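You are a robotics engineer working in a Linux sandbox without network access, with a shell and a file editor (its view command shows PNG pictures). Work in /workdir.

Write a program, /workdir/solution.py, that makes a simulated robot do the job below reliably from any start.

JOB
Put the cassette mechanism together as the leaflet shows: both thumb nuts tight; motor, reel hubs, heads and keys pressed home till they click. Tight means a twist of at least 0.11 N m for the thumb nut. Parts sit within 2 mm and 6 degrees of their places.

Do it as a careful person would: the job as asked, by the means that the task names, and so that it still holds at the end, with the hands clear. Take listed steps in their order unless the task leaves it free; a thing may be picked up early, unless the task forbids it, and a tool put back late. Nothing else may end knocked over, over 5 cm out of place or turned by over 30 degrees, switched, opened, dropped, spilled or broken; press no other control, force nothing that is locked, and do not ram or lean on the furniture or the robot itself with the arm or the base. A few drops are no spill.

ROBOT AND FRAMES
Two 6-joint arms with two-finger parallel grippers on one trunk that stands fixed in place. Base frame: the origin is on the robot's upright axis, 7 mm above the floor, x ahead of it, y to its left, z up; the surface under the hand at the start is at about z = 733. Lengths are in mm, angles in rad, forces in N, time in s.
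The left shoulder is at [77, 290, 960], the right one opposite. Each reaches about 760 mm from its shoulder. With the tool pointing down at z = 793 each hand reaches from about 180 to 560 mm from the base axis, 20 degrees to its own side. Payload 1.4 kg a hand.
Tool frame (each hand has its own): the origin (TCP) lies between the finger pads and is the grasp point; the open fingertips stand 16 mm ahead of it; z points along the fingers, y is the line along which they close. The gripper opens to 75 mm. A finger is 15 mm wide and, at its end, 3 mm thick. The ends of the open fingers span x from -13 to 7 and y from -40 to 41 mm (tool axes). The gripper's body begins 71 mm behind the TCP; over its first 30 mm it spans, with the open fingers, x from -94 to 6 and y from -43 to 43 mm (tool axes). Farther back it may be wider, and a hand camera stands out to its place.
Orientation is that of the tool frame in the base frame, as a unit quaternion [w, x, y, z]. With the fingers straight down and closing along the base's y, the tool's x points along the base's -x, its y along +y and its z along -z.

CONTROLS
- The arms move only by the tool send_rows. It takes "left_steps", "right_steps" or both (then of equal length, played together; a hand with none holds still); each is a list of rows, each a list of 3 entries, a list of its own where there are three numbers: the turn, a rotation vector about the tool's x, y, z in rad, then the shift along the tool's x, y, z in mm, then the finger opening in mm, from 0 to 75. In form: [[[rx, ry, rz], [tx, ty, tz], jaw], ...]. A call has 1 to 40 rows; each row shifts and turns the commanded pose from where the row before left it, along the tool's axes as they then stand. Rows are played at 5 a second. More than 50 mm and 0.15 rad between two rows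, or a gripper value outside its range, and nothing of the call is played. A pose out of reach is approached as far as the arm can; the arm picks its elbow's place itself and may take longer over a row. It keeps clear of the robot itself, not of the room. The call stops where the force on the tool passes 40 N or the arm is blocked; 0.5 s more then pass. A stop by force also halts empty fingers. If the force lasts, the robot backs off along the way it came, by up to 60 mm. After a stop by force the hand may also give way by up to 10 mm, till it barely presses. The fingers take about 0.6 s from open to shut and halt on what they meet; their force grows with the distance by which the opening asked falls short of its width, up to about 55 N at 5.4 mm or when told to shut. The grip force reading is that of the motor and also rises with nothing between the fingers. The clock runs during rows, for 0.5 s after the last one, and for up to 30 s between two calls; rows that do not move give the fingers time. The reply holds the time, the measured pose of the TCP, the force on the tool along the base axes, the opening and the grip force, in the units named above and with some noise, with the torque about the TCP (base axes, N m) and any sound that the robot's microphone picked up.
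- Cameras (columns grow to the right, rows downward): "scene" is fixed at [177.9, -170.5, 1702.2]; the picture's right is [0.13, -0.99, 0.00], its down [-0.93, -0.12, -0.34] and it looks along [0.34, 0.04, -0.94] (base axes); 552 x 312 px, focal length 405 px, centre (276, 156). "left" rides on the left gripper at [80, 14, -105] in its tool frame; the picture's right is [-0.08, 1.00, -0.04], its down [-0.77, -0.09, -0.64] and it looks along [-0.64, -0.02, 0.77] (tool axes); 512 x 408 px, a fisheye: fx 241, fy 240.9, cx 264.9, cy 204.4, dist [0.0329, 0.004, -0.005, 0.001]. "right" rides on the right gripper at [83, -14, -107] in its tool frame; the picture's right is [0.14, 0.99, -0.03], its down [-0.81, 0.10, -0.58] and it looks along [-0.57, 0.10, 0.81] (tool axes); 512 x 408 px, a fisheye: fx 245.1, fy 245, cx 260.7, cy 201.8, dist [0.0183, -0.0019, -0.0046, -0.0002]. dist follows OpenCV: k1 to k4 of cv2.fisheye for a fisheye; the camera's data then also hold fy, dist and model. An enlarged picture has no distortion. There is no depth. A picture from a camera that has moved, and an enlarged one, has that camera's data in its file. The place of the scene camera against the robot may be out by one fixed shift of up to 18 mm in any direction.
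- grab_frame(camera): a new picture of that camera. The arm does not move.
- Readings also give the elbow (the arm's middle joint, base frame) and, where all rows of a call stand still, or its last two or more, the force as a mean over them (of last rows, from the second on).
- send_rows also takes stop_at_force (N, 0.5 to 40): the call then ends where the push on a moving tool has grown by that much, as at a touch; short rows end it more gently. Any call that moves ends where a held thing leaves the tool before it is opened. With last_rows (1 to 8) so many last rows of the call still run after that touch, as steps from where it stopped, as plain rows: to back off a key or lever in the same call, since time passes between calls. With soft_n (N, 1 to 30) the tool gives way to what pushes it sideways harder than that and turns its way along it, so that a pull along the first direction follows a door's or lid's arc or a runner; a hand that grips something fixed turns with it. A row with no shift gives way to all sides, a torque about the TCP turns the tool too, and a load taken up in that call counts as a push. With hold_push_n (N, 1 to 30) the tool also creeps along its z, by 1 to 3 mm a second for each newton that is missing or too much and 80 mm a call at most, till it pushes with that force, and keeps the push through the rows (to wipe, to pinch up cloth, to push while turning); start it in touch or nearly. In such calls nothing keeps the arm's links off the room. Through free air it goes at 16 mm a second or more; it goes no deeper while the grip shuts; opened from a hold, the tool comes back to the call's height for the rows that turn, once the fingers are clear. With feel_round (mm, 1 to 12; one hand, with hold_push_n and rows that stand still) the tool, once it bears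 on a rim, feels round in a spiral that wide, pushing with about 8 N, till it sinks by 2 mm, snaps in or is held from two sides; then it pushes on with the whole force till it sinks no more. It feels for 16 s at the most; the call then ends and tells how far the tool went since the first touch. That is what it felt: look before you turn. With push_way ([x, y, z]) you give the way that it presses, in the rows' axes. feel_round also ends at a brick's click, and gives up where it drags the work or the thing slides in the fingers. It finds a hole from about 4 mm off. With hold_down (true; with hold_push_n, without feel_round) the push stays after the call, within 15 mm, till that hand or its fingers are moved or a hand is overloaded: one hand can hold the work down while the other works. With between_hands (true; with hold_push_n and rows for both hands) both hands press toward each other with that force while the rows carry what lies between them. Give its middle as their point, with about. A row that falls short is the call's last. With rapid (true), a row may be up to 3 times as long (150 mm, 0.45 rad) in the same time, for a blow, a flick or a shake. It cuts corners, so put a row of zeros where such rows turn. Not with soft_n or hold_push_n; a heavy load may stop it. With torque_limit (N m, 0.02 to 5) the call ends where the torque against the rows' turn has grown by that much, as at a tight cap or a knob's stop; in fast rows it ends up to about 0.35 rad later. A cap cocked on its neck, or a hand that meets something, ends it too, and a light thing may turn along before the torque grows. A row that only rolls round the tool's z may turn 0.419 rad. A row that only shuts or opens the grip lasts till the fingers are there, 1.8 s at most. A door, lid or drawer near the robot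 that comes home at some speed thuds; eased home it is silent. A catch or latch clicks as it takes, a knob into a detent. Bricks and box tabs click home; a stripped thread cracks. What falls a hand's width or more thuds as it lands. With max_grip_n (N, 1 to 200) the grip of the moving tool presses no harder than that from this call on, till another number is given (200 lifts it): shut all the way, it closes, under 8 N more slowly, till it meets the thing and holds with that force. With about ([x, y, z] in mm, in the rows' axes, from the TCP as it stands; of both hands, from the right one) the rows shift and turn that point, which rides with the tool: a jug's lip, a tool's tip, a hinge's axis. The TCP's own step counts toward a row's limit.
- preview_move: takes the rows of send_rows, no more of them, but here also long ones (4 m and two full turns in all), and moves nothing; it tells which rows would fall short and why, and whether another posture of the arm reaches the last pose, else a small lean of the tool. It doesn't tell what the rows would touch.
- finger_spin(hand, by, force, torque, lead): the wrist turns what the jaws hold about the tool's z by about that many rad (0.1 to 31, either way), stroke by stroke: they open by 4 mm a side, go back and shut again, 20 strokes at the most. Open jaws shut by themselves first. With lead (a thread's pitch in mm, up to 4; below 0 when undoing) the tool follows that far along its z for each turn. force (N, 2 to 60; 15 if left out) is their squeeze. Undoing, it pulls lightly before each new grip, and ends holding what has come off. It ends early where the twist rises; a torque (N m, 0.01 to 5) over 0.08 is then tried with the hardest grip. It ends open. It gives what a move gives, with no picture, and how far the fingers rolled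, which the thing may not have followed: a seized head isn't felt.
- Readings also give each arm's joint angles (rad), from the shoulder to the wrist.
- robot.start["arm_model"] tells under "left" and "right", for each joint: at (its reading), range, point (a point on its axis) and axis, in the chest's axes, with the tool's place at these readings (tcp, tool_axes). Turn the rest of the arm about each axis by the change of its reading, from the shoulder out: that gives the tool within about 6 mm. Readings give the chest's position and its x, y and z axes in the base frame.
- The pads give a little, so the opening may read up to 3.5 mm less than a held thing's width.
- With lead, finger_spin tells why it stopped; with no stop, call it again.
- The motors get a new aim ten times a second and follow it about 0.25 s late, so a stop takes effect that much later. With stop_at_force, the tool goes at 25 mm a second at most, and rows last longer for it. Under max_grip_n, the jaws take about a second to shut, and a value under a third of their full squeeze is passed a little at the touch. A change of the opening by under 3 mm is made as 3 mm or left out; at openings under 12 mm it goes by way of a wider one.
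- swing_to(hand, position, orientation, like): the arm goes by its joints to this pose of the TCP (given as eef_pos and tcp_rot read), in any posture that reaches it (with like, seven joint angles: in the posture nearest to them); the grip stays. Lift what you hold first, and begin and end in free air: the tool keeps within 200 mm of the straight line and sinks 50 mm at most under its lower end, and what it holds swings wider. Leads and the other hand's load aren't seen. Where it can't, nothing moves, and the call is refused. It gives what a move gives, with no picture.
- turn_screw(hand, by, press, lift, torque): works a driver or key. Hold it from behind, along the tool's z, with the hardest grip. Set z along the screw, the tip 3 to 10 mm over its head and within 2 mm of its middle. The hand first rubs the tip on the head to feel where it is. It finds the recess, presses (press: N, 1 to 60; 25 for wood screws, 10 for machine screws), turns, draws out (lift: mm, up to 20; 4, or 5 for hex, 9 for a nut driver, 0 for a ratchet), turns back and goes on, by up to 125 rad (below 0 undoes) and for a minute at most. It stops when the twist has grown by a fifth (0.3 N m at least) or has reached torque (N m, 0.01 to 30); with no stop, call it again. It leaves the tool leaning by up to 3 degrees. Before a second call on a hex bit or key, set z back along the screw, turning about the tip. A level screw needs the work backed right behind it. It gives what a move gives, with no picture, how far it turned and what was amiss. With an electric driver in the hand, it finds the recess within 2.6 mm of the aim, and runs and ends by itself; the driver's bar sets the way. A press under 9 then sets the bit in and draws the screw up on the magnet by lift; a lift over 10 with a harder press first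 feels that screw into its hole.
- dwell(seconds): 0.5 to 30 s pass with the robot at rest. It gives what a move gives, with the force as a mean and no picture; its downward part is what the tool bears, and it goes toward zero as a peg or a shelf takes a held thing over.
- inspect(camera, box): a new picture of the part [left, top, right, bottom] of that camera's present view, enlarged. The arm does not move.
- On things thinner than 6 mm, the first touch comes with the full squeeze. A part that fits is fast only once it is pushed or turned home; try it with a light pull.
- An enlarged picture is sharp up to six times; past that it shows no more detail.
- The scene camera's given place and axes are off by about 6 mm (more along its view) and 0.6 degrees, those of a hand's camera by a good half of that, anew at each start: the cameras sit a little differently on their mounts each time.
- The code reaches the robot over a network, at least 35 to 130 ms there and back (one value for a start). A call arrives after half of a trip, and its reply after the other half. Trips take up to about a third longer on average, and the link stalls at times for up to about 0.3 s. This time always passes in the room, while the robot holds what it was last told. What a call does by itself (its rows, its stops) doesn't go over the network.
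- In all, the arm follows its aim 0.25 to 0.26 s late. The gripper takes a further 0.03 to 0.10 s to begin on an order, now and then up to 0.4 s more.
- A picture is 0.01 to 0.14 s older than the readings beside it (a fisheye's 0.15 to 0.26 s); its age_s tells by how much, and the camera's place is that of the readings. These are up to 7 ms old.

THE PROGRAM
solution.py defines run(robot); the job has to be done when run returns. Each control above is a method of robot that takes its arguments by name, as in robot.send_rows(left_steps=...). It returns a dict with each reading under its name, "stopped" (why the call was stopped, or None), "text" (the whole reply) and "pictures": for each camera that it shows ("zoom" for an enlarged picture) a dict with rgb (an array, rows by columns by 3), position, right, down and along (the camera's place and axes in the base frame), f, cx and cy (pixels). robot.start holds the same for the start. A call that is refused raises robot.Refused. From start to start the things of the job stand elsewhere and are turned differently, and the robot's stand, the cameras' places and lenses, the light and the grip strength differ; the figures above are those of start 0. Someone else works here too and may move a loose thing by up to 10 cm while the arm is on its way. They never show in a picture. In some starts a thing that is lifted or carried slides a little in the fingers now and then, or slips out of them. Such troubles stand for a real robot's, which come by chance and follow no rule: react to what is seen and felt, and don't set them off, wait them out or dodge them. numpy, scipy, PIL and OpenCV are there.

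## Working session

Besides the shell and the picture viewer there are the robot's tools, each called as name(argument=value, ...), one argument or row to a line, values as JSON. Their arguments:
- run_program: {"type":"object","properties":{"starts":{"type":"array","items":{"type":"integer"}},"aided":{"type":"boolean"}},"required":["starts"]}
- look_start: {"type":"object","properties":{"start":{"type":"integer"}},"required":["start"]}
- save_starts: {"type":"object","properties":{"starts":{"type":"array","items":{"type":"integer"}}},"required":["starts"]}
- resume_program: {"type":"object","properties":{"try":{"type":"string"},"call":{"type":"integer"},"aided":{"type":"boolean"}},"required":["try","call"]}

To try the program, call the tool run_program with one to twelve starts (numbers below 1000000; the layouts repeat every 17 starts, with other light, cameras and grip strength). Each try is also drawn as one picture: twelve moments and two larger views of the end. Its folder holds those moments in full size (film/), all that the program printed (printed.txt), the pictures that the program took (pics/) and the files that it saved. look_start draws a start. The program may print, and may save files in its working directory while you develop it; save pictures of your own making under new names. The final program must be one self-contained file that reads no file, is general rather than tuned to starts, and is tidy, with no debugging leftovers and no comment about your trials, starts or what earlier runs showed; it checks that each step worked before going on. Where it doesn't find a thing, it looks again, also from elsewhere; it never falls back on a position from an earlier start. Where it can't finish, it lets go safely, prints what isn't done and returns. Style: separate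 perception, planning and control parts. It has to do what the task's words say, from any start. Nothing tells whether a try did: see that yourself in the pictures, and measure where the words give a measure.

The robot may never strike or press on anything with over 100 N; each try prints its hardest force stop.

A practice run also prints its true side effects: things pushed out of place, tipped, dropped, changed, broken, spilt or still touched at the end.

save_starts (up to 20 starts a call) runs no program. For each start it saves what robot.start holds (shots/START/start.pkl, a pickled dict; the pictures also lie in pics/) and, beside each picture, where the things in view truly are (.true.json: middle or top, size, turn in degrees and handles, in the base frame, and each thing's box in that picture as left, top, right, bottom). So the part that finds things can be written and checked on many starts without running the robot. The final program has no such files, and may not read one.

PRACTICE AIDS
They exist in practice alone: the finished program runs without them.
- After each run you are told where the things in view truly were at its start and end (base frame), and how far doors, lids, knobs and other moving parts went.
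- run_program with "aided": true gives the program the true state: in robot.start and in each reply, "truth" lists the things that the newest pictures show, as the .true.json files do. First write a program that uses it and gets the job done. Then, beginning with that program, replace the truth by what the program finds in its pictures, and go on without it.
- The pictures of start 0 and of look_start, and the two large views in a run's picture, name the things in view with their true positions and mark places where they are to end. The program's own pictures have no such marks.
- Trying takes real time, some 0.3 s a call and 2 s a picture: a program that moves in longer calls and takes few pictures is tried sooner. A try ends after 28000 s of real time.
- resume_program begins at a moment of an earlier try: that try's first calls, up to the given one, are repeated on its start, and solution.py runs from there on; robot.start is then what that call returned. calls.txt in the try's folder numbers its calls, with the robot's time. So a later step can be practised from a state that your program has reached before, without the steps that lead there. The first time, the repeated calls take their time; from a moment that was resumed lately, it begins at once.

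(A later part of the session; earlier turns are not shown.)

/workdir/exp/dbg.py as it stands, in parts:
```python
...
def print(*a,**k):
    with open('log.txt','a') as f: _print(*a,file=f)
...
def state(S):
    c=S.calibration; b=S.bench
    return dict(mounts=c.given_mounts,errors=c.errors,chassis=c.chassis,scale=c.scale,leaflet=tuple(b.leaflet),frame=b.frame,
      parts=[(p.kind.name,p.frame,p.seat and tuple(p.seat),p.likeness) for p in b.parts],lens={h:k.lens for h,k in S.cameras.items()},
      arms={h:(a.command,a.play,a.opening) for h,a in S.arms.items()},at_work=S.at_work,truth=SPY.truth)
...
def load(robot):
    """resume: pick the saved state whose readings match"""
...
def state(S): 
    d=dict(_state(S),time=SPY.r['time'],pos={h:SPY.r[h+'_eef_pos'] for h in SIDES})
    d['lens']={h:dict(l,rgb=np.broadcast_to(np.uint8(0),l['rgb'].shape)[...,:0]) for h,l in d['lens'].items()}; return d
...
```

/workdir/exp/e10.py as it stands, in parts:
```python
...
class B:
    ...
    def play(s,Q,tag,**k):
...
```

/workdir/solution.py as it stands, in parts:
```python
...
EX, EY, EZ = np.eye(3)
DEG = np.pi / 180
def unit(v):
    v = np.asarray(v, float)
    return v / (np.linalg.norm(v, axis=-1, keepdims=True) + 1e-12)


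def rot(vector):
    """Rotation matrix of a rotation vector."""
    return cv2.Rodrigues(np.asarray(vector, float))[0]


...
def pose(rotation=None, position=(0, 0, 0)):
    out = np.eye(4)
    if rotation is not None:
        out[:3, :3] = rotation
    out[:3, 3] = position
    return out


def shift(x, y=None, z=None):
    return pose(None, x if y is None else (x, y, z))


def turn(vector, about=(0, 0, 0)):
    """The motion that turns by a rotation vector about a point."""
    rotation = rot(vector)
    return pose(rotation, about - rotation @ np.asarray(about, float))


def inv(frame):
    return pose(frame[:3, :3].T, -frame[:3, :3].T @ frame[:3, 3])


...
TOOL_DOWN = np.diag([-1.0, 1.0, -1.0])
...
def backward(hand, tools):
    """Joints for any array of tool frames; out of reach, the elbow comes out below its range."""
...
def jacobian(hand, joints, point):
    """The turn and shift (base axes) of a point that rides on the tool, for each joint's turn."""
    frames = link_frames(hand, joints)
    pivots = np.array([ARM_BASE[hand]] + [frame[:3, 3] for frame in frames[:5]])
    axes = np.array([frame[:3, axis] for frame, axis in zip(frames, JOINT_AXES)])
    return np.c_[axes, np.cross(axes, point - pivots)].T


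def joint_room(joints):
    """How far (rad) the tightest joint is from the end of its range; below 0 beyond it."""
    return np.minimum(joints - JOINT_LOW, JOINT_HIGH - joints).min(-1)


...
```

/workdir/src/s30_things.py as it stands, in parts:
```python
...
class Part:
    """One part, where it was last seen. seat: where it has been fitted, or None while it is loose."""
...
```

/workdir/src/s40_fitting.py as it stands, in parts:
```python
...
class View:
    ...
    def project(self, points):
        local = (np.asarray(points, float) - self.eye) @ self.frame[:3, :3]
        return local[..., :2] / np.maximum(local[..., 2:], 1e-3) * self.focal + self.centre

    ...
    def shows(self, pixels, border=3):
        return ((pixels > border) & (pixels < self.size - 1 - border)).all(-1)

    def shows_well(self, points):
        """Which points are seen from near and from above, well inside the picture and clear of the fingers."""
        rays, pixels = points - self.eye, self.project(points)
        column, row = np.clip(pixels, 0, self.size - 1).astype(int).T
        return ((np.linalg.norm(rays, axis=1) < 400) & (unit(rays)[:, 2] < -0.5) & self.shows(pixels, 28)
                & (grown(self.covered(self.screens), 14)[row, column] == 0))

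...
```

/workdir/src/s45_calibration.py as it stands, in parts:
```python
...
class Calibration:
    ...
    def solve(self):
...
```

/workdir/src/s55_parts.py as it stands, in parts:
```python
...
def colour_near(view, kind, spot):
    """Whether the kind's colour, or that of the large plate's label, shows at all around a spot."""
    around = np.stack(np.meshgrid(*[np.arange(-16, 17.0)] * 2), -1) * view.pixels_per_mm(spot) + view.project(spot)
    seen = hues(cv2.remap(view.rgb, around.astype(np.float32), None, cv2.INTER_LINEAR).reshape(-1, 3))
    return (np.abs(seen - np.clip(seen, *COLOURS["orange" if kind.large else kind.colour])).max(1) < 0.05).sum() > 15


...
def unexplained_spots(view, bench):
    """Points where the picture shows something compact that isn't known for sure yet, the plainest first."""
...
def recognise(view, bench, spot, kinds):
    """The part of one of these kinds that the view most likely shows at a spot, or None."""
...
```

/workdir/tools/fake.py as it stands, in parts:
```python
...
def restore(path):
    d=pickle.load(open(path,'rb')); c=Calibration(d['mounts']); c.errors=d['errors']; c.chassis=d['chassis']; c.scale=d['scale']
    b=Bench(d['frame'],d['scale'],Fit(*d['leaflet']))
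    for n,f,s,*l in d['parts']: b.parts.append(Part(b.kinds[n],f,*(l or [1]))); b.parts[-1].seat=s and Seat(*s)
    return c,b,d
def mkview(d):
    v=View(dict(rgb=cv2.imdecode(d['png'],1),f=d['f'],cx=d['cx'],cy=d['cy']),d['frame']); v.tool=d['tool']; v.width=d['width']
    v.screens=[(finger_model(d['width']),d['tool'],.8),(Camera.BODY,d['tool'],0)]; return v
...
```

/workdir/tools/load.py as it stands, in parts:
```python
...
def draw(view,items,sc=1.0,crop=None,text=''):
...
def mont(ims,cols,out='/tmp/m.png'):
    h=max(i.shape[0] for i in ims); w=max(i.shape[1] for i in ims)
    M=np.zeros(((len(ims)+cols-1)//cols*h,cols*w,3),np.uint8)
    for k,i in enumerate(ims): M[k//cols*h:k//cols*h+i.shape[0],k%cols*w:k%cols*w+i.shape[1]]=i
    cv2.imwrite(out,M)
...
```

View /tmp/m.png

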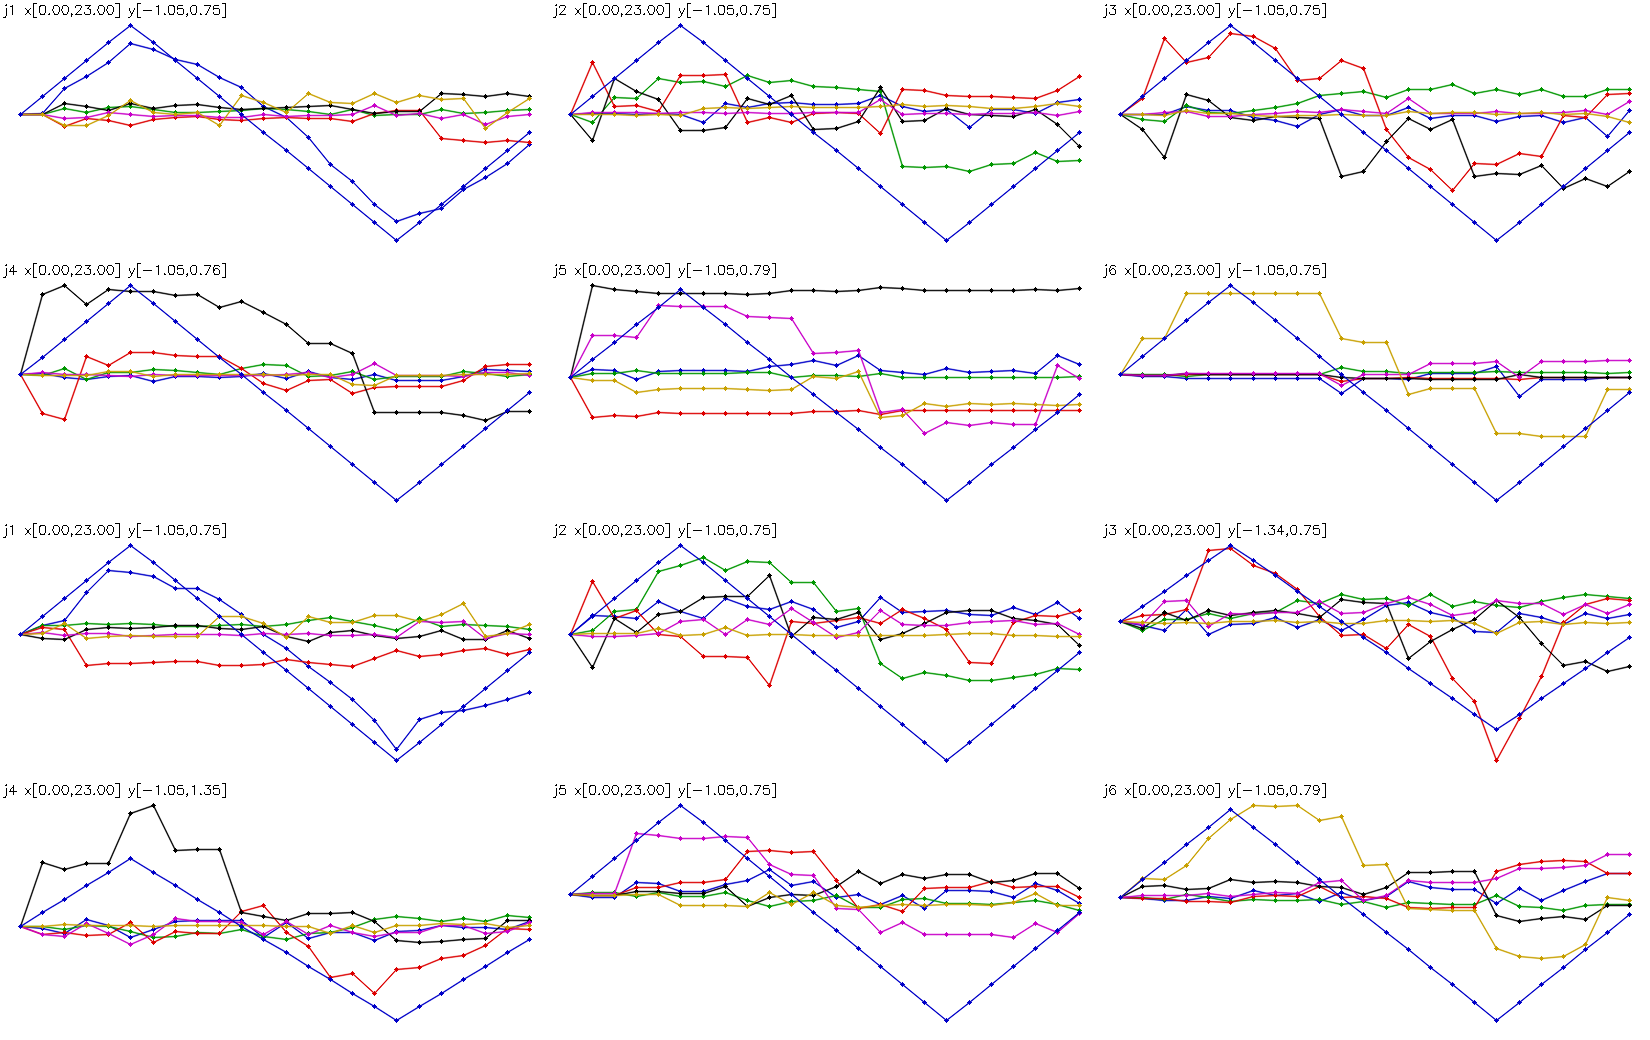

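```bash
cd /workdir && sed -n '1,/^def run/p' exp/e10.py | head -n -1 > exp/e11.py && cat >> exp/e11.py <<'EOF'
def run(robot):
    h='right'; b=B(robot,h); rng=np.random.default_rng(int(abs(robot.start['left_eef_pos'][1]*10)))
    tool=lambda p,yaw,tilt: pose(rot(yaw*EZ)@rot(-tilt*EY)@TOOL_DOWN,p)
    B(robot,'left').play([backward('left',tool([290,450,1040],.3,.45))],'x')
    J=lambda T: backward(h,T)
    need=DEG*np.array([.5,1.2,1.2,1.2,1.2,1e-3])
    for p in range(6):
        while 1:
            az=rng.uniform(-.3,.8); r=rng.uniform(380,600); T=tool([60+r*np.cos(az),-300+r*np.sin(az),830],az,rng.uniform(.1,.7))@turn(rng.uniform(-1,1)*EZ)
            if joint_room(J(T))>.15 and joint_room(J(shift(0,0,20)@T))>.1: break
        for v,(H,n) in enumerate(((15,5),(18,3),(15,5),(15,5),(18,3),(15,5))):
            b.play([J(shift(*rng.normal(0,25,2),30)@T)],'away')
            top=np.zeros(6); top[5]=H; Ji=np.linalg.inv(jacobian(h,J(T),T[:3,3]))
            if v in(2,4):
                W=unit(rng.normal(0,1,(500,3)))*4*DEG; top[:3]=W[(np.abs(np.c_[W,np.tile(top[3:],(500,1))]@Ji.T)/need).min(1).argmax()]
            if v==3: top[3:5]=5*np.array([-np.sin(az),np.cos(az)])
            dq=Ji@top
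            if v==5: dq=np.r_[np.linalg.solve(np.linalg.inv(Ji)[3:,:3],top[3:]),0,0,0]
            bias=np.array([0,0,-3.])
            for it in range(7):
                q=J(shift(bias)@T); b.play([q+dq]+[q+dq*s for s in np.linspace(1,0,n+1)]+[q],f'v{v}')
                err=np.array(b.r[h+'_eef_pos'])-T[:3,3]; b.log[-1].update(err=rot(-az*EZ)@err,bias=rot(-az*EZ)@bias,it=it,p=p,dq=dq)
                bias=bias-err*(1 if it==0 else .5)
    pickle.dump(b.log,open('log.pkl','wb'))
EOF
cat src/s10*.py src/s15*.py exp/e11.py > solution.py
```

```text
(no output)
```

run_program(
  starts=[4,12,8],
  aided=true,
)

```text
start 4: the program ran to its end; ended at 554 s after 289 calls; force stops 0; side effects: none; picture: runs/018_start4/film.png
truly, at the start (base frame, mm): flywheel middle [455.0, 347.0, 746.0], turned -111.0 degrees; idler gear middle [528.0, 337.0, 737.0], turned 86.0 degrees; cam gear middle [496.0, 148.0, 746.0], turned -112.0 degrees; reel gear middle [537.0, 28.0, 746.0], turned 172.0 degrees; reel gear middle [344.0, 332.0, 746.0], turned 49.0 degrees; deck plate middle [303.0, 221.0, 754.0], turned 86.0 degrees; pinch roller middle [340.0, -228.0, 745.0], turned -15.0 degrees; drive motor middle [237.0, 112.0, 749.0], turned -72.0 degrees; thumb nut middle [390.0, 126.0, 745.0], turned 115.0 degrees; reel hub middle [531.0, -220.0, 747.0], turned 93.0 degrees; thumb nut middle [337.0, -98.0, 745.0], turned -107.0 degrees; reel hub middle [467.0, -259.0, 747.0], turned 68.0 degrees; play head middle [601.0, -189.0, 736.0], turned -134.0 degrees; erase head middle [322.0, 43.0, 744.0], turned -167.0 degrees; record key cap middle [490.0, -177.0, 746.0], turned 133.0 degrees; wind key cap middle [334.0, -160.0, 746.0], turned 166.0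 degrees
truly, at the end (base frame, mm): flywheel middle [455.0, 347.0, 746.0], turned -111.0 degrees; idler gear middle [528.0, 337.0, 737.0], turned 86.0 degrees; cam gear middle [496.0, 148.0, 746.0], turned -112.0 degrees; reel gear middle [537.0, 28.0, 746.0], turned 172.0 degrees; reel gear middle [344.0, 332.0, 746.0], turned 49.0 degrees; deck plate middle [303.0, 221.0, 754.0], turned 86.0 degrees; pinch roller middle [340.0, -228.0, 745.0], turned -15.0 degrees; drive motor middle [237.0, 112.0, 749.0], turned -72.0 degrees; thumb nut middle [390.0, 126.0, 745.0], turned 115.0 degrees; reel hub middle [531.0, -220.0, 747.0], turned 93.0 degrees; thumb nut middle [337.0, -98.0, 745.0], turned -107.0 degrees; reel hub middle [467.0, -259.0, 747.0], turned 68.0 degrees; play head middle [601.0, -189.0, 736.0], turned -134.0 degrees; erase head middle [322.0, 43.0, 744.0], turned -167.0 degrees; record key cap middle [490.0, -177.0, 746.0], turned 133.0 degrees; wind key cap middle [334.0, -160.0, 746.0], turned 166.0 degrees

start 12: the program ran to its end; ended at 572 s after 289 calls; force stops 0; side effects: none; picture: runs/018_start12/film.png
truly, at the start (base frame, mm): flywheel middle [263.0, -13.0, 758.0], turned 39.0 degrees; idler gear middle [280.0, -84.0, 758.0], turned -42.0 degrees; cam gear middle [524.0, 163.0, 758.0], turned -130.0 degrees; reel gear middle [522.0, 102.0, 758.0], turned -143.0 degrees; reel gear middle [438.0, 227.0, 749.0], turned -44.0 degrees; deck plate middle [324.0, 87.0, 765.0], turned 85.0 degrees; drive motor middle [261.0, -208.0, 765.0], turned 81.0 degrees; thumb nut middle [489.0, -3.0, 757.0], turned 175.0 degrees; reel hub middle [460.0, -320.0, 758.0], turned -19.0 degrees; thumb nut middle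 [473.0, -508.0, 749.0], turned 65.0 degrees; reel hub middle [513.0, -401.0, 750.0], turned -56.0 degrees; play head middle [253.0, -493.0, 749.0], turned -167.0 degrees; erase head middle [290.0, -489.0, 748.0], turned -168.0 degrees; record key cap middle [308.0, -161.0, 758.0], turned 66.0 degrees; wind key cap middle [499.0, -322.0, 758.0], turned 161.0 degrees; play key cap middle [285.0, -277.0, 758.0], turned 156.0 degrees
truly, at the end (base frame, mm): flywheel middle [263.0, -13.0, 758.0], turned 39.0 degrees; idler gear middle [280.0, -84.0, 758.0], turned -42.0 degrees; cam gear middle [524.0, 163.0, 758.0], turned -130.0 degrees; reel gear middle [522.0, 102.0, 758.0], turned -143.0 degrees; reel gear middle [438.0, 227.0, 749.0], turned -44.0 degrees; deck plate middle [324.0, 87.0, 765.0], turned 85.0 degrees; drive motor middle [261.0, -208.0, 765.0], turned 81.0 degrees; thumb nut middle [489.0, -3.0, 757.0], turned 175.0 degrees; reel hub middle [460.0, -320.0, 758.0], turned -19.0 degrees; thumb nut middle [473.0, -508.0, 749.0], turned 65.0 degrees; reel hub middle [513.0, -401.0, 750.0], turned -56.0 degrees; play head middle [253.0, -493.0, 749.0], turned -167.0 degrees; erase head middle [290.0, -489.0, 748.0], turned -168.0 degrees; record key cap middle [308.0, -161.0, 758.0], turned 66.0 degrees; wind key cap middle [499.0, -322.0, 758.0], turned 161.0 degrees; play key cap middle [285.0, -277.0, 758.0], turned 156.0 degrees

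start 8: the program ran to its end; ended at 554 s after 289 calls; force stops 0; side effects: none; picture: runs/018_start8/film.png
truly, at the start (base frame, mm): flywheel middle [611.0, -2.0, 755.0], turned -129.0 degrees; idler gear middle [416.0, -450.0, 755.0], turned 130.0 degrees; cam gear middle [600.0, 210.0, 755.0], turned -63.0 degrees; reel gear middle [477.0, 38.0, 755.0], turned -78.0 degrees; reel gear middle [607.0, 139.0, 755.0], turned 150.0 degrees; deck plate middle [424.0, 136.0, 763.0], turned -101.0 degrees; pinch roller middle [338.0, -154.0, 754.0], turned -111.0 degrees; drive motor middle [358.0, 189.0, 758.0], turned 48.0 degrees; thumb nut middle [523.0, 57.0, 754.0], turned 96.0 degrees; reel hub middle [393.0, -105.0, 756.0], turned -71.0 degrees; thumb nut middle [418.0, 12.0, 754.0], turned 107.0 degrees; reel hub middle [480.0, -486.0, 747.0], turned 101.0 degrees; play head middle [563.0, -316.0, 754.0], turned 157.0 degrees; erase head middle [401.0, -273.0, 753.0], turned -160.0 degrees; record key cap middle [502.0, -390.0, 755.0], turned -177.0 degrees; wind key cap middle [494.0, -324.0, 755.0], turned -88.0 degrees
truly, at the end (base frame, mm): flywheel middle [611.0, -2.0, 755.0], turned -129.0 degrees; idler gear middle [416.0, -450.0, 755.0], turned 130.0 degrees; cam gear middle [600.0, 210.0, 755.0], turned -63.0 degrees; reel gear middle [477.0, 38.0, 755.0], turned -78.0 degrees; reel gear middle [607.0, 139.0, 755.0], turned 150.0 degrees; deck plate middle [424.0, 136.0, 763.0], turned -101.0 degrees; pinch roller middle [338.0, -154.0, 754.0], turned -111.0 degrees; drive motor middle [358.0, 189.0, 758.0], turned 48.0 degrees; thumb nut middle [523.0, 57.0, 754.0], turned 96.0 degrees; reel hub middle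 [393.0, -105.0, 756.0], turned -71.0 degrees; thumb nut middle [418.0, 12.0, 754.0], turned 107.0 degrees; reel hub middle [480.0, -486.0, 747.0], turned 101.0 degrees; play head middle [563.0, -316.0, 754.0], turned 157.0 degrees; erase head middle [401.0, -273.0, 753.0], turned -160.0 degrees; record key cap middle [502.0, -390.0, 755.0], turned -177.0 degrees; wind key cap middle [494.0, -324.0, 755.0], turned -88.0 degrees
```

```bash
cd /workdir; cat > /tmp/e.py <<'EOF'
import pickle,sys,glob,numpy as np
np.set_printoptions(precision=2,suppress=True,linewidth=200)
for run in sorted(glob.glob(sys.argv[1])):
    L=pickle.load(open(run+'/log.pkl','rb')); print(run,sum('out of reach' in e['text'] for e in L))
    for v in sorted({e['tag'] for e in L if 'err' in e}):
        E=np.array([e['err'] for e in L if e['tag']==v]).reshape(6,-1,3); 
        print(v,'it0 mean',E[:,0].mean(0),'sd',E[:,0].std(0),'it1',np.sqrt((E[:,1]**2).mean(0)),'later',np.sqrt((E[:,2:]**2).mean((0,1))))
EOF
python3 /tmp/e.py 'runs/018_*'
```

```text
runs/018_start12 0
v0 it0 mean [-0.07  0.31  1.43] sd [0.74 1.54 0.95] it1 [0.86 1.03 2.5 ] later [0.99 0.67 1.49]
v1 it0 mean [-0.34  0.61  2.  ] sd [0.59 1.16 1.37] it1 [0.57 0.68 0.93] later [1.19 0.65 2.08]
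v2 it0 mean [-0.23  0.48  0.87] sd [0.55 0.55 1.39] it1 [0.78 0.8  1.09] later [0.89 0.63 0.88]
v3 it0 mean [-0.05  1.56  1.35] sd [0.89 1.32 1.46] it1 [0.65 0.98 1.74] later [0.96 0.59 1.56]
v4 it0 mean [0.42 0.24 1.35] sd [1.33 0.68 1.65] it1 [1.26 0.71 0.77] later [0.71 0.81 1.12]
v5 it0 mean [-0.02  0.53  1.82] sd [0.98 1.27 1.55] it1 [0.84 0.67 1.04] later [0.79 0.59 1.2 ]
runs/018_start4 0
v0 it0 mean [0.31 1.79 1.48] sd [2.05 1.76 1.52] it1 [0.6  0.71 0.82] later [0.44 0.48 0.48]
v1 it0 mean [0.19 2.34 1.53] sd [1.91 2.2  1.38] it1 [0.45 0.9  0.77] later [0.5  0.35 0.83]
v2 it0 mean [-0.98  2.19 -1.05] sd [2.39 2.41 2.87] it1 [0.45 0.59 0.26] later [0.44 0.5  0.67]
v3 it0 mean [0.1  3.01 0.82] sd [2.06 2.36 2.36] it1 [0.94 0.62 1.32] later [0.42 0.35 0.67]
v4 it0 mean [-1.    2.63 -1.2 ] sd [2.36 2.08 3.48] it1 [0.72 0.52 0.69] later [0.58 0.68 0.78]
v5 it0 mean [-1.84  2.72 -0.5 ] sd [1.7  2.8  1.41] it1 [0.86 0.78 0.48] later [0.6  0.58 0.92]
runs/018_start8 0
v0 it0 mean [ 2.48 -1.2  -0.63] sd [1.1  0.86 1.52] it1 [0.48 1.   0.8 ] later [0.66 0.52 0.73]
v1 it0 mean [ 3.3  -0.28 -1.22] sd [0.89 1.18 2.16] it1 [0.52 1.   0.97] later [0.76 0.7  1.14]
v2 it0 mean [ 2.32 -0.61 -2.4 ] sd [1.48 0.74 1.06] it1 [0.91 1.23 0.68] later [0.66 0.97 0.74]
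v3 it0 mean [ 2.46 -0.09 -0.35] sd [1.48 0.79 1.48] it1 [0.9  0.61 0.74] later [0.82 0.68 0.93]
v4 it0 mean [ 2.29 -1.14 -2.43] sd [1.44 1.08 0.76] it1 [1.06 1.26 0.99] later [0.93 0.71 0.87]
v5 it0 mean [ 1.36 -1.27 -2.62] sd [1.49 1.12 0.71] it1 [0.98 0.6  1.59] later [0.92 0.51 0.9 ]
```

```bash
cd /workdir
cat src/s55_parts.py
```

```text
# =====================================================================================
# PERCEPTION: finding the parts
# =====================================================================================


def fit_part(views, kind, frame, prior, anchor=None, off=1.2):
    """Fit a part from a frame that is about off mm wrong: first its plain shape, then its teeth."""
    anchor = frame if anchor is None else anchor
    reach = max(4, off * max(view.pixels_per_mm(frame[:3, 3]) for view in views))
    frame = fit(views, kind.plain, frame, prior, np.geomspace(reach, 3.5, 4), anchor, 350).frame
    if kind.plain is not kind.model:
        phases = [turn(2 * np.pi * k / 4 / kind.repeats * EZ) for k in range(4)]
        frame = max((fit(views, kind.model, frame @ phase, prior, (reach / 2 + 1, 3), anchor @ phase, 350)
                     for phase in phases), key=lambda result: result.support).frame
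    if kind.round:
        anchor = anchor @ turn(step_between(anchor, frame)[2] * EZ)
    return fit(views, kind.model, frame, prior, (3, 2, 2), anchor)


def untwisted(kind, result, frame):
    """The fit of a round part, turned about its axis to head like an earlier frame."""
    if kind.round:
        result = result._replace(frame=pose(rot(swing(frame[:3, 2], result.frame[:3, 2])) @ frame[:3, :3], result.frame[:3, 3]))
    return result


def refind_lying(view, kind, frame):
    """Fit a part that should lie about as it was seen before."""
    edges = EdgeMap(view, apply(frame, kind.model.middle), max(0.6, kind.model.radius / 50))
    prior = stiffness((0.04, 0.04, 0.2), (6, 6, 3), frame)
    guesses = [shift(0, 0, rise) @ frame for rise in (-8, -4, 0, 4)]
    return untwisted(kind, max((fit_part([view], kind, guess, prior, frame) for _, guess in edges.best(kind.plain, guesses, 22, 2)),
                               key=lambda result: result.support), frame)


def refind_held(view, kind, frame, tool):
    """Fit a part in the fingers, between whose pads it may have slid or turned."""
    prior = stiffness((0.05, 0.1, 0.05), (2, 0.7, 2), inv(tool) @ frame)
    results = [fit_part([view], kind, frame, prior)]
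    if results[0].support < 0.7:
        edges = EdgeMap(view, apply(frame, kind.model.middle), max(0.6, kind.model.radius / 50), level=False)
        guesses = [shift(depth * unit(frame[:3, 3] - view.eye)) @ turn(degrees * DEG * tool[:3, 1], apply(tool, (0, 0, 12))) @ frame
                   for degrees in range(-24, 25, 6) for depth in (-5, 0, 5)]
        results += [fit_part([view], kind, guess, prior, frame) for _, guess in edges.best(kind.plain, guesses, 16, 3)]
    return untwisted(kind, max(results, key=lambda result: result.support), frame)


# What the parts' colours may look like: least and most of log(red / green), log(blue / green), log(brightness).
COLOURS = {"white": ((-0.2, -0.4, 4.5), (0.25, 0.2, 6)), "steel": ((-0.25, -0.5, 3.8), (0.25, 0.2, 6)),
           "black": ((-0.3, -0.6, 2), (0.3, 0.2, 4.6)), "yellow": ((-0.05, -2, 4), (0.5, -0.5, 6)),
           "brass": ((-0.1, -2, 3.5), (0.55, -0.3, 6)), "blue": ((-1, 0.1, 3), (0, 1, 6)),
           "red": ((0.45, -1, 3), (2, 0.4, 6)), "green": ((-1.5, -1, 3), (-0.25, 0, 6)),
           "maroon": ((0.22, -1.2, 3), (0.9, 0.1, 5.1)), "can": ((-0.2, -1.5, 3.8), (1.1, 0.1, 6)),
           "orange": ((0.25, -2, 4), (1.2, -0.3, 6))}
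LEEWAY = {"motor": 0.15, "reel hub": 0.1}  # for what mirrors, or has faint edges


def hues(pixels):
    red, green, blue = np.log(pixels + 10.0).T
    return np.stack([red - green, blue - green, (red + green + blue) / 3], -1)


def colour_misfit(view, kind, frame):
    """How far the colour seen where the part would be lies outside what it may be."""
    pixels = view.rgb[view.covered([(kind.plain, frame)]) > view.covered(view.screens[:1])][::3]
    if len(pixels) < 8:
        return 1.0
    seen = hues(np.median(pixels, 0))
    return np.linalg.norm(seen - np.clip(seen, *COLOURS[kind.colour]))


def colour_near(view, kind, spot):
    """Whether the kind's colour, or that of the large plate's label, shows at all around a spot."""
    around = np.stack(np.meshgrid(*[np.arange(-16, 17.0)] * 2), -1) * view.pixels_per_mm(spot) + view.project(spot)
    seen = hues(cv2.remap(view.rgb, around.astype(np.float32), None, cv2.INTER_LINEAR).reshape(-1, 3))
    return (np.abs(seen - np.clip(seen, *COLOURS["orange" if kind.large else kind.colour])).max(1) < 0.05).sum() > 15


def fixture_mask(view, bench, width):
    """The edges of the board and the chassis in a view."""
    return grown(view.dotted(np.vstack([outline(view, model, bench.frame)[1] for model in (bench.board, bench.chassis)])), width)


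def unexplained_spots(view, bench):
    """Points where the picture shows something compact that isn't known for sure yet, the plainest first."""
    across, down, noise = view.slopes(0.9)
    xx, xy, yy = (across * across).sum(2), (across * down).sum(2), (down * down).sum(2)
    known = view.screens[:1] + [(part.kind.plain, part.frame) for part in bench.parts if part.sure] + [
        (Model(leaflet_solids()[:1], 99).scaled(bench.leaflet.scale), bench.leaflet.frame),
        (Model(bench.board.solids[2:], 99).scaled(bench.scale), bench.frame)]
    ignored = view.covered(known) | fixture_mask(view, bench, 0) | (view.rgb.max(2) < 8)
    weight = (1 - grown(ignored, 4)) / (xx + yy + 60 * noise ** 2)
    xx, xy, yy = (cv2.GaussianBlur(term * weight, (0, 0), 8) for term in (xx, xy, yy))
    roundness = (xx + yy) / 2 - np.hypot((xx - yy) / 2, xy)
    peaks = np.argwhere((roundness > 0.05) & (roundness == cv2.dilate(roundness, np.ones((21, 21), np.uint8))))
    peaks = peaks[np.argsort(-roundness[tuple(peaks.T)])]
    return view.on_level(peaks[:, ::-1], bench.board_top + 3)


def guesses_at(bench, kind, eye, spot, unusual):
    """Frames in which a part may lie on the line of sight to a spot: the usual ways, or all others."""
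    usual = len(kind.stands) if "head" in kind.name else 1
    floors = bench.floors(spot, kind.model.radius + 8)
    slope = unit([bench.beyond_board(spot + axis) - bench.beyond_board(spot) for axis in np.eye(3)])
    lies = [(down, floor, 0) for down in (kind.rests[usual:] if unusual else kind.rests[:usual]) for floor in floors]
    if unusual and len(floors) > 1:
        lies += [(down, floors[0], degrees) for down in kind.rests[:usual]
                 for degrees in np.array([13, 26, 39]) * min(1, 22 / kind.model.radius)]
    frames = []
    for down, floor, degrees in lies:
        lean, rest = turn(degrees * DEG * np.cross(EZ, slope)), kind.resting(down, 0, np.zeros(3))
        for yaw in [0] if kind.round and abs(down[2]) > 0.99 else np.arange(0, 360, 5 if kind.large else 15):
            frame = lean @ turn(yaw * DEG * EZ) @ rest
            middle = apply(frame, kind.model.middle)
            height = floor + middle[2] - kind.foot(frame)
            frames.append(shift(eye + (spot - eye) * (height - eye[2]) / (spot[2] - eye[2]) - middle) @ frame)
    return frames


def likeness(view, fixtures, kind, frame):
    """How well a part there accounts for a view (0..1): it is in sight, it has the right colour, its
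    edges are in the picture, and the picture has no others there. Edges on the fixtures' mask count less."""
    chosen, pixels, normals, lengths = outline(view, kind.model, frame)
    grain = view.pixels_per_mm(frame[:3, 3])
    region = grown(view.covered([(kind.plain, frame)]), 2 + 3 * grain) > grown(view.covered(view.screens[:1]), 3)
    if len(chosen) < 20 or not region.any():
        return 0.0
    in_sight = len(chosen) / len(kind.model.visible_edges(apply(inv(frame), view.eye)))
    offsets, belief = nearest_edges(view, pixels, normals, 2)
    lengths *= 1 - 0.7 * fixtures[tuple(pixels.round().astype(int).T[::-1])]
    found = lengths * belief * np.exp(-0.5 * (offsets / 1.2) ** 2) / lengths.sum()
    support = min(found.sum(), 4 * np.linalg.eigvalsh((normals.T * found) @ normals)[0])

    across, down = (slope[region] for slope in view.slopes(0.9)[:2])
    power = (across ** 2 + down ** 2).sum(1)
    strong = power > 0.04 * np.percentile(power, 98)
    distance, nearest = cKDTree(pixels).query(np.argwhere(region)[strong, ::-1], 3)
    square = ((across[strong, None] * normals[nearest, :1] + down[strong, None] * normals[nearest, 1:]) ** 2).sum(2)
    matched = np.clip((3.2 + 0.15 * grain - distance) / 1.5, 0, 1) * np.clip((square / power[strong, None] - 0.5) / 0.3, 0, 1)
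    accounted = np.average(matched.max(1), weights=(power * (1 - 0.85 * fixtures[region]))[strong])
    return support * accounted * min(1, in_sight / 0.8) - colour_misfit(view, kind, frame) + LEEWAY.get(kind.name, 0)


def recognise(view, bench, spot, kinds):
    """The part of one of these kinds that the view most likely shows at a spot, or None."""
    view = view.among(bench.things(sure=True), spot, 45)
    fixtures = fixture_mask(view, bench, 2 + 2 * view.pixels_per_mm(spot))
    kinds = [kind for kind in kinds if colour_near(view, kind, spot)]
    maps, best = {}, Part(None, None, 0.42)
    for unusual in (False, True):
        guesses = []
        for kind in kinds:
            cell = 2.2 if kind.large else 1.0
            edges = maps[cell] = maps.get(cell) or EdgeMap(view, spot, cell)
            span = int((min(0.9 * kind.model.radius, 24) + 5) / cell)
            guesses += [(score - colour_misfit(view, kind, frame), kind, frame)
                        for score, frame in edges.best(kind.plain, guesses_at(bench, kind, view.eye, spot, unusual), span, 4)]
        for _, kind, frame in sorted(guesses, key=lambda guess: -guess[0])[:7]:
            tilt = 0.15 if unusual else 0.03
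            frame = fit_part([view], kind, frame, stiffness((tilt, tilt, 0.2), (6, 6, 2), frame), off=2.5 * cell).frame
            part = Part(kind, frame, likeness(view, fixtures, kind, frame) - 0.08 * (frame[2, 2] < -0.7))
            best = max(best, part, key=lambda part: part.likeness)
        if best.likeness > 0.7:
            break
    return best if best.kind else None
```

```bash
cd /workdir && cat src/s40_fitting.py; cat tools/fake.py tools/load.py
```

```text
# =====================================================================================
# PERCEPTION: fitting models to pictures
# =====================================================================================

Fit = namedtuple("Fit", "frame support count error information scale")


class View:
    """An undistorted picture, with the camera's frame (x right, y down, z along)."""

    def __init__(self, picture, frame):
        self.rgb = picture["rgb"]
        self.focal = picture["f"]
        self.centre = np.array([picture["cx"], picture["cy"]]) - 0.5
        self.size = np.array(self.rgb.shape[1::-1])
        self.frame = frame
        self.screens = []  # (model, frame, margin) of what may stand before the thing looked at
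        self._slopes = {}

    @property
    def eye(self):
        return self.frame[:3, 3]

    def project(self, points):
        local = (np.asarray(points, float) - self.eye) @ self.frame[:3, :3]
        return local[..., :2] / np.maximum(local[..., 2:], 1e-3) * self.focal + self.centre

    def rays(self, pixels):
        flat = (np.asarray(pixels, float) - self.centre) / self.focal
        return np.concatenate([flat, np.ones_like(flat[..., :1])], -1) @ self.frame[:3, :3].T

    def on_level(self, pixels, height):
        rays = self.rays(pixels)
        return self.eye + rays * (height - self.eye[2]) / np.minimum(rays[..., 2:], -1e-3)

    def shows(self, pixels, border=3):
        return ((pixels > border) & (pixels < self.size - 1 - border)).all(-1)

    def shows_well(self, points):
        """Which points are seen from near and from above, well inside the picture and clear of the fingers."""
        rays, pixels = points - self.eye, self.project(points)
        column, row = np.clip(pixels, 0, self.size - 1).astype(int).T
        return ((np.linalg.norm(rays, axis=1) < 400) & (unit(rays)[:, 2] < -0.5) & self.shows(pixels, 28)
                & (grown(self.covered(self.screens), 14)[row, column] == 0))

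    def pixels_per_mm(self, point):
        return self.focal / max((point - self.eye) @ self.frame[:3, 2], 1.0)

    def among(self, things, point, radius):
        """The same view, screened by those solids of the things that may hide something near a point."""
        twin = copy.copy(self)
        twin.screens = list(self.screens)
        spot, reach = self.project(point), radius * self.pixels_per_mm(point)
        for model, frame in things:
            near = [solid._replace(style="hidden") for solid, hull in zip(model.solids, self.hulls(model, frame))
                    if solid.style != "print" and cv2.pointPolygonTest(hull, tuple(spot), True) > -1.3 * reach]
            if near:
                twin.screens.append((Model(near).scaled(model.scale), frame, 0.0))
        return twin

    def hulls(self, model, frame):
        """The outlines of a model's solids in the picture."""
        pixels = np.clip(self.project(apply(frame, model.corners)), -1e5, 1e5).round().astype(np.int32)
        return [cv2.convexHull(own) for own in np.split(pixels, np.cumsum([2 * len(s.low) for s in model.solids])[:-1])]

    def covered(self, things):
        """A mask of the pixels that the things cover."""
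        mask = np.zeros(self.rgb.shape[:2], np.uint8)
        for model, frame, *_ in things:
            for hull in self.hulls(model, frame):
                cv2.fillConvexPoly(mask, hull, 1)
        return mask

    def dotted(self, pixels):
        """A mask with a dot at each of these pixels."""
        mask = np.zeros(self.rgb.shape[:2], np.uint8)
        mask[tuple(pixels.round().astype(int).T[::-1])] = 1
        return mask

    def screened(self, points):
        hidden = np.zeros(len(points), bool)
        sight = unit(points - self.eye)
        for model, frame, margin in self.screens:
            middle = apply(frame, model.middle) - self.eye
            near = ~hidden & (middle @ middle - (sight @ middle) ** 2 < (model.radius + margin) ** 2)
            if near.any():
                back = inv(frame)
                hidden[near] = model.hides(apply(back, self.eye), apply(back, points[near]), margin)
        return hidden

    def slopes(self, blur):
        """Colour gradients along x and y, with dark tones stretched, and their noise level."""
        if blur not in self._slopes:
            tones = cv2.GaussianBlur(18 * np.sqrt(self.rgb.astype(np.float32) + 12), (0, 0), blur)
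            across = cv2.Sobel(tones, cv2.CV_32F, 1, 0, scale=blur / 8)
            down = cv2.Sobel(tones, cv2.CV_32F, 0, 1, scale=blur / 8)
            noise = np.median(np.linalg.norm(across[::5, ::5], axis=2))
            self._slopes[blur] = across, down, max(noise, 0.25)
        return self._slopes[blur]

    def edge_profiles(self, pixels, normals, steps, blur):
        """Strength, in noise levels, of edges that run square to the normals, at steps along them."""
        across, down, noise = self.slopes(blur)
        at = (pixels[:, None] + normals[:, None] * steps[:, None]).astype(np.float32)
        gx, gy = (cv2.remap(g, at[..., 0], at[..., 1], cv2.INTER_LINEAR) for g in (across, down))
        nx, ny = normals.astype(np.float32).T[:, :, None, None]
        square = ((gx * nx + gy * ny) ** 2).sum(2)
        askew = ((gy * nx - gx * ny) ** 2).sum(2)
        return np.sqrt(square) * (square / (square + askew + 1e-9)) ** 2 / noise


def grown(mask, radius):
    return cv2.dilate(mask, cv2.getStructuringElement(cv2.MORPH_ELLIPSE, (2 * round(radius) + 1,) * 2))


def outline(view, model, frame, most=None):
    """Visible edge points of a model: their numbers, pixels, picture normals and lengths (px)."""
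    chosen = model.visible_edges(apply(inv(frame), view.eye), most)
    points = apply(frame, model.points[chosen])
    pixels = view.project(points)
    keep = view.shows(pixels)
    keep[keep] = ~view.screened(points[keep])
    chosen, points, pixels = chosen[keep], points[keep], pixels[keep]
    run = (view.project(points + 0.01 * model.tangents[chosen] @ frame[:3, :3].T) - pixels) * 100
    return chosen, pixels, unit(run)[:, ::-1] * (1, -1), np.linalg.norm(run, axis=1) * model.lengths[chosen]


def nearest_edges(view, pixels, normals, reach):
    """Offset along each normal to the likeliest edge within reach, and the belief in it (0..1)."""
    blur = 0.9 if reach < 7 else 1.6
    steps = np.linspace(-reach - 1, reach + 1, 2 * int(min(reach + 4, 30)) + 1)
    profile = view.edge_profiles(pixels, normals, steps, blur)
    before, here, after = profile[:, :-2], profile[:, 1:-1], profile[:, 2:]
    belief = here ** 2 / (here ** 2 + 16) * ((here >= before) & (here > after) & (here > 2))
    best = (belief * here ** 0.15 * np.exp(-1.5 * (steps[1:-1] / reach) ** 2)).argmax(1)
    pick = np.arange(len(pixels)), best
    bend = np.minimum(before[pick] - 2 * here[pick] + after[pick], -1e-6)
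    return steps[best + 1] + 0.5 * (before[pick] - after[pick]) / bend * (steps[1] - steps[0]), belief[pick]


def stiffness(turns, shifts, frame=np.eye(4)):
    """Information matrix of a guessed frame that is good to so many rad and mm along the axes it is given in."""
    change = np.kron(np.eye(2), frame[:3, :3])
    return change.T / np.r_[np.broadcast_to(turns, 3), np.broadcast_to(shifts, 3)] ** 2 @ change


def edge_equations(view, model, frame, reach, most):
    """For each edge point: how a step [turn, shift, growth] moves it, its offset, belief and weight."""
    chosen, pixels, normals, lengths = outline(view, model, frame, most)
    if len(chosen) < 3:
        return np.zeros((0, 7)), np.zeros(0), np.zeros(0), np.zeros(0)
    offsets, belief = nearest_edges(view, pixels, normals, reach)
    relative = inv(view.frame) @ frame
    own = model.points[chosen]
    local = apply(relative, own)
    pull = np.c_[normals, -(normals * local[:, :2]).sum(1) / local[:, 2]] * (view.focal / local[:, 2:])
    pull = pull @ relative[:3, :3]
    rows = np.c_[np.cross(own, pull), pull, (own * pull).sum(1)]
    return rows, np.where(belief > 0, offsets, 0), belief, np.minimum(lengths / 4, 1)


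def fit(views, model, frame, prior, reaches=(8, 5, 3, 2, 2), anchor=None, most=700, resize=False):
    """Pull a model's edges onto those of the views; prior ties the pose to the anchor."""
    anchor = frame if anchor is None else anchor
    tie = np.zeros((7, 7))
    tie[:6, :6], tie[6, 6] = prior, 1e2 if resize else 1e14
    scale, result = 1.0, Fit(frame, 0.0, 0, 9.0, prior, 1.0)
    for reach in reaches:
        sized = model.scaled(scale) if resize else model
        rows, offsets, belief, size = (np.concatenate(column) for column in zip(
            *[edge_equations(view, sized, frame, reach, most) for view in views]))
        if len(rows) < 12:
            return result._replace(support=0.0)
        back = np.r_[step_between(frame, anchor), 0]
        step = np.zeros(7)
        for width in np.array([0.8, 0.5, 0.3, 0.25]) * reach:
            weight = belief * size / (1 + ((offsets - rows @ step) / width) ** 2) ** 2 / (0.4 * reach) ** 2
            information = (rows.T * weight) @ rows + tie
            step = np.linalg.solve(information, (rows.T * weight) @ offsets + tie @ back)
        frame, scale = nudge(frame, step), scale * (1 + step[6])
        left = offsets - rows @ step
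        agree = belief * size * np.exp(-0.5 * (left / 1.2) ** 2)
        result = Fit(frame, agree.sum() / size.sum(), agree.sum(),
                     np.sqrt((agree * left ** 2).sum() / (agree.sum() + 1e-9)), information[:6, :6], scale)
    return result


class EdgeMap:
    """Coarse maps of edges by direction around a point, for trying many poses quickly.
    Poses are shifted on their level, or else across the view."""

    DIRECTIONS, SIZE = 12, 192

    def __init__(self, view, point, cell, level=True):
        self.view, self.level = view, level
        self.pitch = max(1.0, cell * view.pixels_per_mm(point))
        self.corner = view.project(point) - self.pitch * self.SIZE / 2
        across, down, noise = view.slopes(0.9 if self.pitch < 2.5 else 1.6)
        xx, xy, yy = (across * across).sum(2), (across * down).sum(2), (down * down).sum(2)
        strength = (xx + yy) / (xx + yy + 30 * noise ** 2)
        grow = np.ones((int(self.pitch * 1.5) | 1,) * 2, np.uint8)
        grid = np.c_[np.eye(2) * self.pitch, self.corner]
        maps = []
        for angle in np.arange(self.DIRECTIONS) * np.pi / self.DIRECTIONS:
            c, s = float(np.cos(angle)), float(np.sin(angle))
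            share = (c * c * xx + 2 * c * s * xy + s * s * yy) / (xx + yy + 1e-6)
            coarse = cv2.warpAffine(cv2.dilate(strength * cv2.pow(share, 6), grow), grid, (self.SIZE,) * 2,
                                    flags=cv2.WARP_INVERSE_MAP | cv2.INTER_LINEAR)
            maps.append(cv2.GaussianBlur(coarse, (0, 0), 0.8))
        self.maps = np.array(maps)
        self.maps -= 0.5 * self.maps.mean(0)

    def place(self, model, frame, span):
        """The best shift of a model by up to span cells: (score, shifted frame)."""
        _, pixels, normals, lengths = outline(self.view, model, frame, 260)
        cells = np.round((pixels - self.corner) / self.pitch).astype(int) - span
        usable = ((cells >= 0) & (cells < self.SIZE - 2 * span)).all(1)
        if usable.sum() < 15:
            return -1.0, frame
        direction = np.round(heading(normals.T) / np.pi * self.DIRECTIONS).astype(int) % self.DIRECTIONS
        windows = np.lib.stride_tricks.sliding_window_view(self.maps, (2 * span + 1,) * 2, (1, 2))
        weights = (lengths[usable] / lengths.sum()).astype(np.float32)
        scores = np.tensordot(weights, windows[direction[usable], cells[usable, 1], cells[usable, 0]], 1)
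        row, column = np.unravel_index(scores.argmax(), scores.shape)
        middle = apply(frame, model.middle)
        aim = self.view.project(middle) + self.pitch * np.array([column - span, row - span])
        ray, normal = self.view.rays(aim), EZ if self.level else middle - self.view.eye
        target = self.view.eye + ray * ((middle - self.view.eye) @ normal) / (ray @ normal)
        return scores.max(), shift(target - middle) @ frame

    def best(self, model, frames, span, count):
        placed = sorted((self.place(model, frame, span) for frame in frames), key=lambda p: -p[0])
        return placed[:count]


exec(open('/workdir/tools/load.py').read())
def restore(path):
    d=pickle.load(open(path,'rb')); c=Calibration(d['mounts']); c.errors=d['errors']; c.chassis=d['chassis']; c.scale=d['scale']
    b=Bench(d['frame'],d['scale'],Fit(*d['leaflet']))
    for n,f,s,*l in d['parts']: b.parts.append(Part(b.kinds[n],f,*(l or [1]))); b.parts[-1].seat=s and Seat(*s)
    return c,b,d
def mkview(d):
    v=View(dict(rgb=cv2.imdecode(d['png'],1),f=d['f'],cx=d['cx'],cy=d['cy']),d['frame']); v.tool=d['tool']; v.width=d['width']
    v.screens=[(finger_model(d['width']),d['tool'],.8),(Camera.BODY,d['tool'],0)]; return v
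def tname(n): return {'motor':'drive motor'}.get(n,n+' cap'*('key' in n))
def istrue(truth,name,frame,mid):
    for t in truth.get(tname(name),[]):
        if np.linalg.norm(mid-t['centre'])<13 and abs(np.arccos(np.clip(frame[2,2],-1,1))/DEG-t['tilt'])<15: return mid-t['centre']
import glob, os, sys, pickle, time
os.environ.setdefault('OPENBLAS_NUM_THREADS','1')
for _f in sorted(glob.glob('/workdir/src/s*.py')):
    exec(compile(open(_f).read(),_f,'exec'))
np.set_printoptions(precision=2,suppress=True,linewidth=170)
def camframe(p):
    R=np.c_[p['right'],p['down'],p['along']]; u,_,vt=np.linalg.svd(R)
    return pose(u@vt,p['position'])
def draw(view,items,sc=1.0,crop=None,text=''):
    im=cv2.resize(view.rgb[...,::-1].copy(),None,fx=sc,fy=sc,interpolation=cv2.INTER_CUBIC)
    for k,(m,T) in enumerate(items):
        c,px,n,l=outline(view,m,T)
        for p in (px+.5)*sc-.5:
            x,y=int(round(p[0])),int(round(p[1]))
            if 0<=x<im.shape[1] and 0<=y<im.shape[0]: im[y,x]=[(255,0,255),(255,255,0),(0,0,255)][k%3]
    if crop is not None:
        c,h=crop; im=cv2.getRectSubPix(im,(h,h),tuple(map(float,np.round(np.array(c)*sc)+.5*(h%2==0))))
    cv2.putText(im,text,(3,12),0,0.42,(0,255,255),1)
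    return im
def mont(ims,cols,out='/tmp/m.png'):
    h=max(i.shape[0] for i in ims); w=max(i.shape[1] for i in ims)
    M=np.zeros(((len(ims)+cols-1)//cols*h,cols*w,3),np.uint8)
    for k,i in enumerate(ims): M[k//cols*h:k//cols*h+i.shape[0],k%cols*w:k%cols*w+i.shape[1]]=i
    cv2.imwrite(out,M)
def bundle(build,par,views,frames,fixed=(),spacing=1.0,reaches=(6,4,3,2,2),sig=1.0,scale=1.0,prior=None):
    """refine shape parameters with a free pose per view"""
    names=[k for k in par if k not in fixed]; par=dict(par); frames=list(frames)
    sc=np.broadcast_to(scale,len(views))
    corners=lambda p: np.vstack([np.vstack([s.low,s.high]) for s in build(**p)])
    for reach in reaches:
        m0=Model(build(**par),spacing); V0=corners(par)
        dV=np.stack([(corners({**par,k:par[k]+1e-3})-V0)/1e-3 for k in names],-1)
        n=len(names); blocks=[]
        for v,T,s in zip(views,frames,sc):
            m=m0.scaled(s)
            ch=outline(v,m,T)[0]
            rows,off,bel,size=edge_equations(v,m,T,reach,None)
            dP=(dV[m.edges[ch,0]]*(1-m.share[ch,None,None])+dV[m.edges[ch,1]]*m.share[ch,None,None])*s
            blocks.append((np.einsum('ij,ijk->ik',rows[:,3:6],dP),rows[:,:6],off,bel*size))
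        x=np.zeros(n+6*len(views))
        for width in np.array([.8,.5,.3,.25])*reach:
            H=np.zeros((len(x),len(x))); g=np.zeros(len(x)); H[:n,:n]=np.eye(n)/sig**2
            for i,(A,B,off,w) in enumerate(blocks):
                idx=np.r_[:n,n+6*i:n+6*i+6]; J=np.c_[A,B]
                ww=w/(1+((off-J@x[idx])/width)**2)**2/(0.3*reach)**2
                H[np.ix_(idx,idx)]+=(J.T*ww)@J; g[idx]+=(J.T*ww)@off
                H[np.ix_(idx[n:],idx[n:])]+=stiffness(.1,10) if prior is None else prior
            x=np.linalg.solve(H,g)
        for k,d in zip(names,x): par[k]+=d
        frames=[nudge(T,x[n+6*i:n+6*i+6]) for i,T in enumerate(frames)]
    sd=np.sqrt(np.diag(np.linalg.inv(H)))[:n]
    print(', '.join(f'{k}={par[k]:.2f}'+('' if s<.06 else f'(±{s:.2f})') for k,s in zip(names,sd)))
    return par,frames
```

```bash
cd /workdir && cat > /tmp/f.py <<'EOF'
exec(open('/workdir/tools/fake.py').read())
ims=[]
for run in sys.argv[1:]:
    c,b,d=restore(run+'/state.pkl'); t=d['truth']['deck plate'][0]; print(run,t['centre'],t['tilt'])
    for f in sorted(glob.glob(run+'/dump/*tile.pkl')):
        D=pickle.load(open(f,'rb')); v=mkview(D['view']); b.parts=[Part(b.kinds[n],T,1) for n,T in D['parts']]
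        px=v.project(t['centre'])
        if not v.shows(px): continue
        sp=unexplained_spots(v,b); items=[]
        for s in sp:
            if np.linalg.norm(s-t['centre'])<70:
                cn=colour_near(v,b.kinds['deck plate'],s); p=cn and recognise(v,b,s,[b.kinds['deck plate']])
                print(f[-13:],(s-t['centre']).round(),v.shows_well(s[None]),cn,p and p.likeness)
        ims.append(draw(v,items,1,(px,260),f[-13:]))
mont(ims,6)
EOF
python3 /tmp/f.py runs/016_start4 runs/016_start12
```

```text
runs/016_start4 [303.0, 221.0, 754.0] 0
0078_tile.pkl [-20.  61. -13.] [ True] False False
0078_tile.pkl [-13.  13. -13.] [ True] True 0.43367485464152894
0078_tile.pkl [-30. -56. -13.] [ True] False False
0078_tile.pkl [ -8. -17. -13.] [ True] True 0.46740301565474474
0078_tile.pkl [ 28.  62. -13.] [ True] False False
0078_tile.pkl [ 19. -62. -13.] [ True] False False
0093_tile.pkl [ 17. -65. -13.] [ True] False False
0093_tile.pkl [-12. -20. -13.] [False] True None
0093_tile.pkl [ 28.  60. -13.] [ True] False False
0093_tile.pkl [-11.  24. -13.] [False] True None
0093_tile.pkl [-22. -55. -13.] [False] False False
runs/016_start12 [324.0, 87.0, 765.0] 0
0065_tile.pkl [-16.  59. -11.] [ True] False False
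0065_tile.pkl [-11.   1. -11.] [ True] True None
0065_tile.pkl [-28. -53. -11.] [ True] False False
0065_tile.pkl [-24.  -3. -11.] [ True] False False
0065_tile.pkl [ -1.  27. -11.] [ True] True None
0065_tile.pkl [ 21. -57. -11.] [ True] False False
0065_tile.pkl [-16. -46. -11.] [ True] False False
0065_tile.pkl [  6.   3. -11.] [ True] True None
0065_tile.pkl [ 31.  59. -11.] [ True] False False
0110_tile.pkl [-20.  64. -11.] [False] False False
0110_tile.pkl [-28. -51. -11.] [ True] False False
0110_tile.pkl [-24.  -1. -11.] [ True] True None
0110_tile.pkl [ 29.  59. -11.] [False] False False
```

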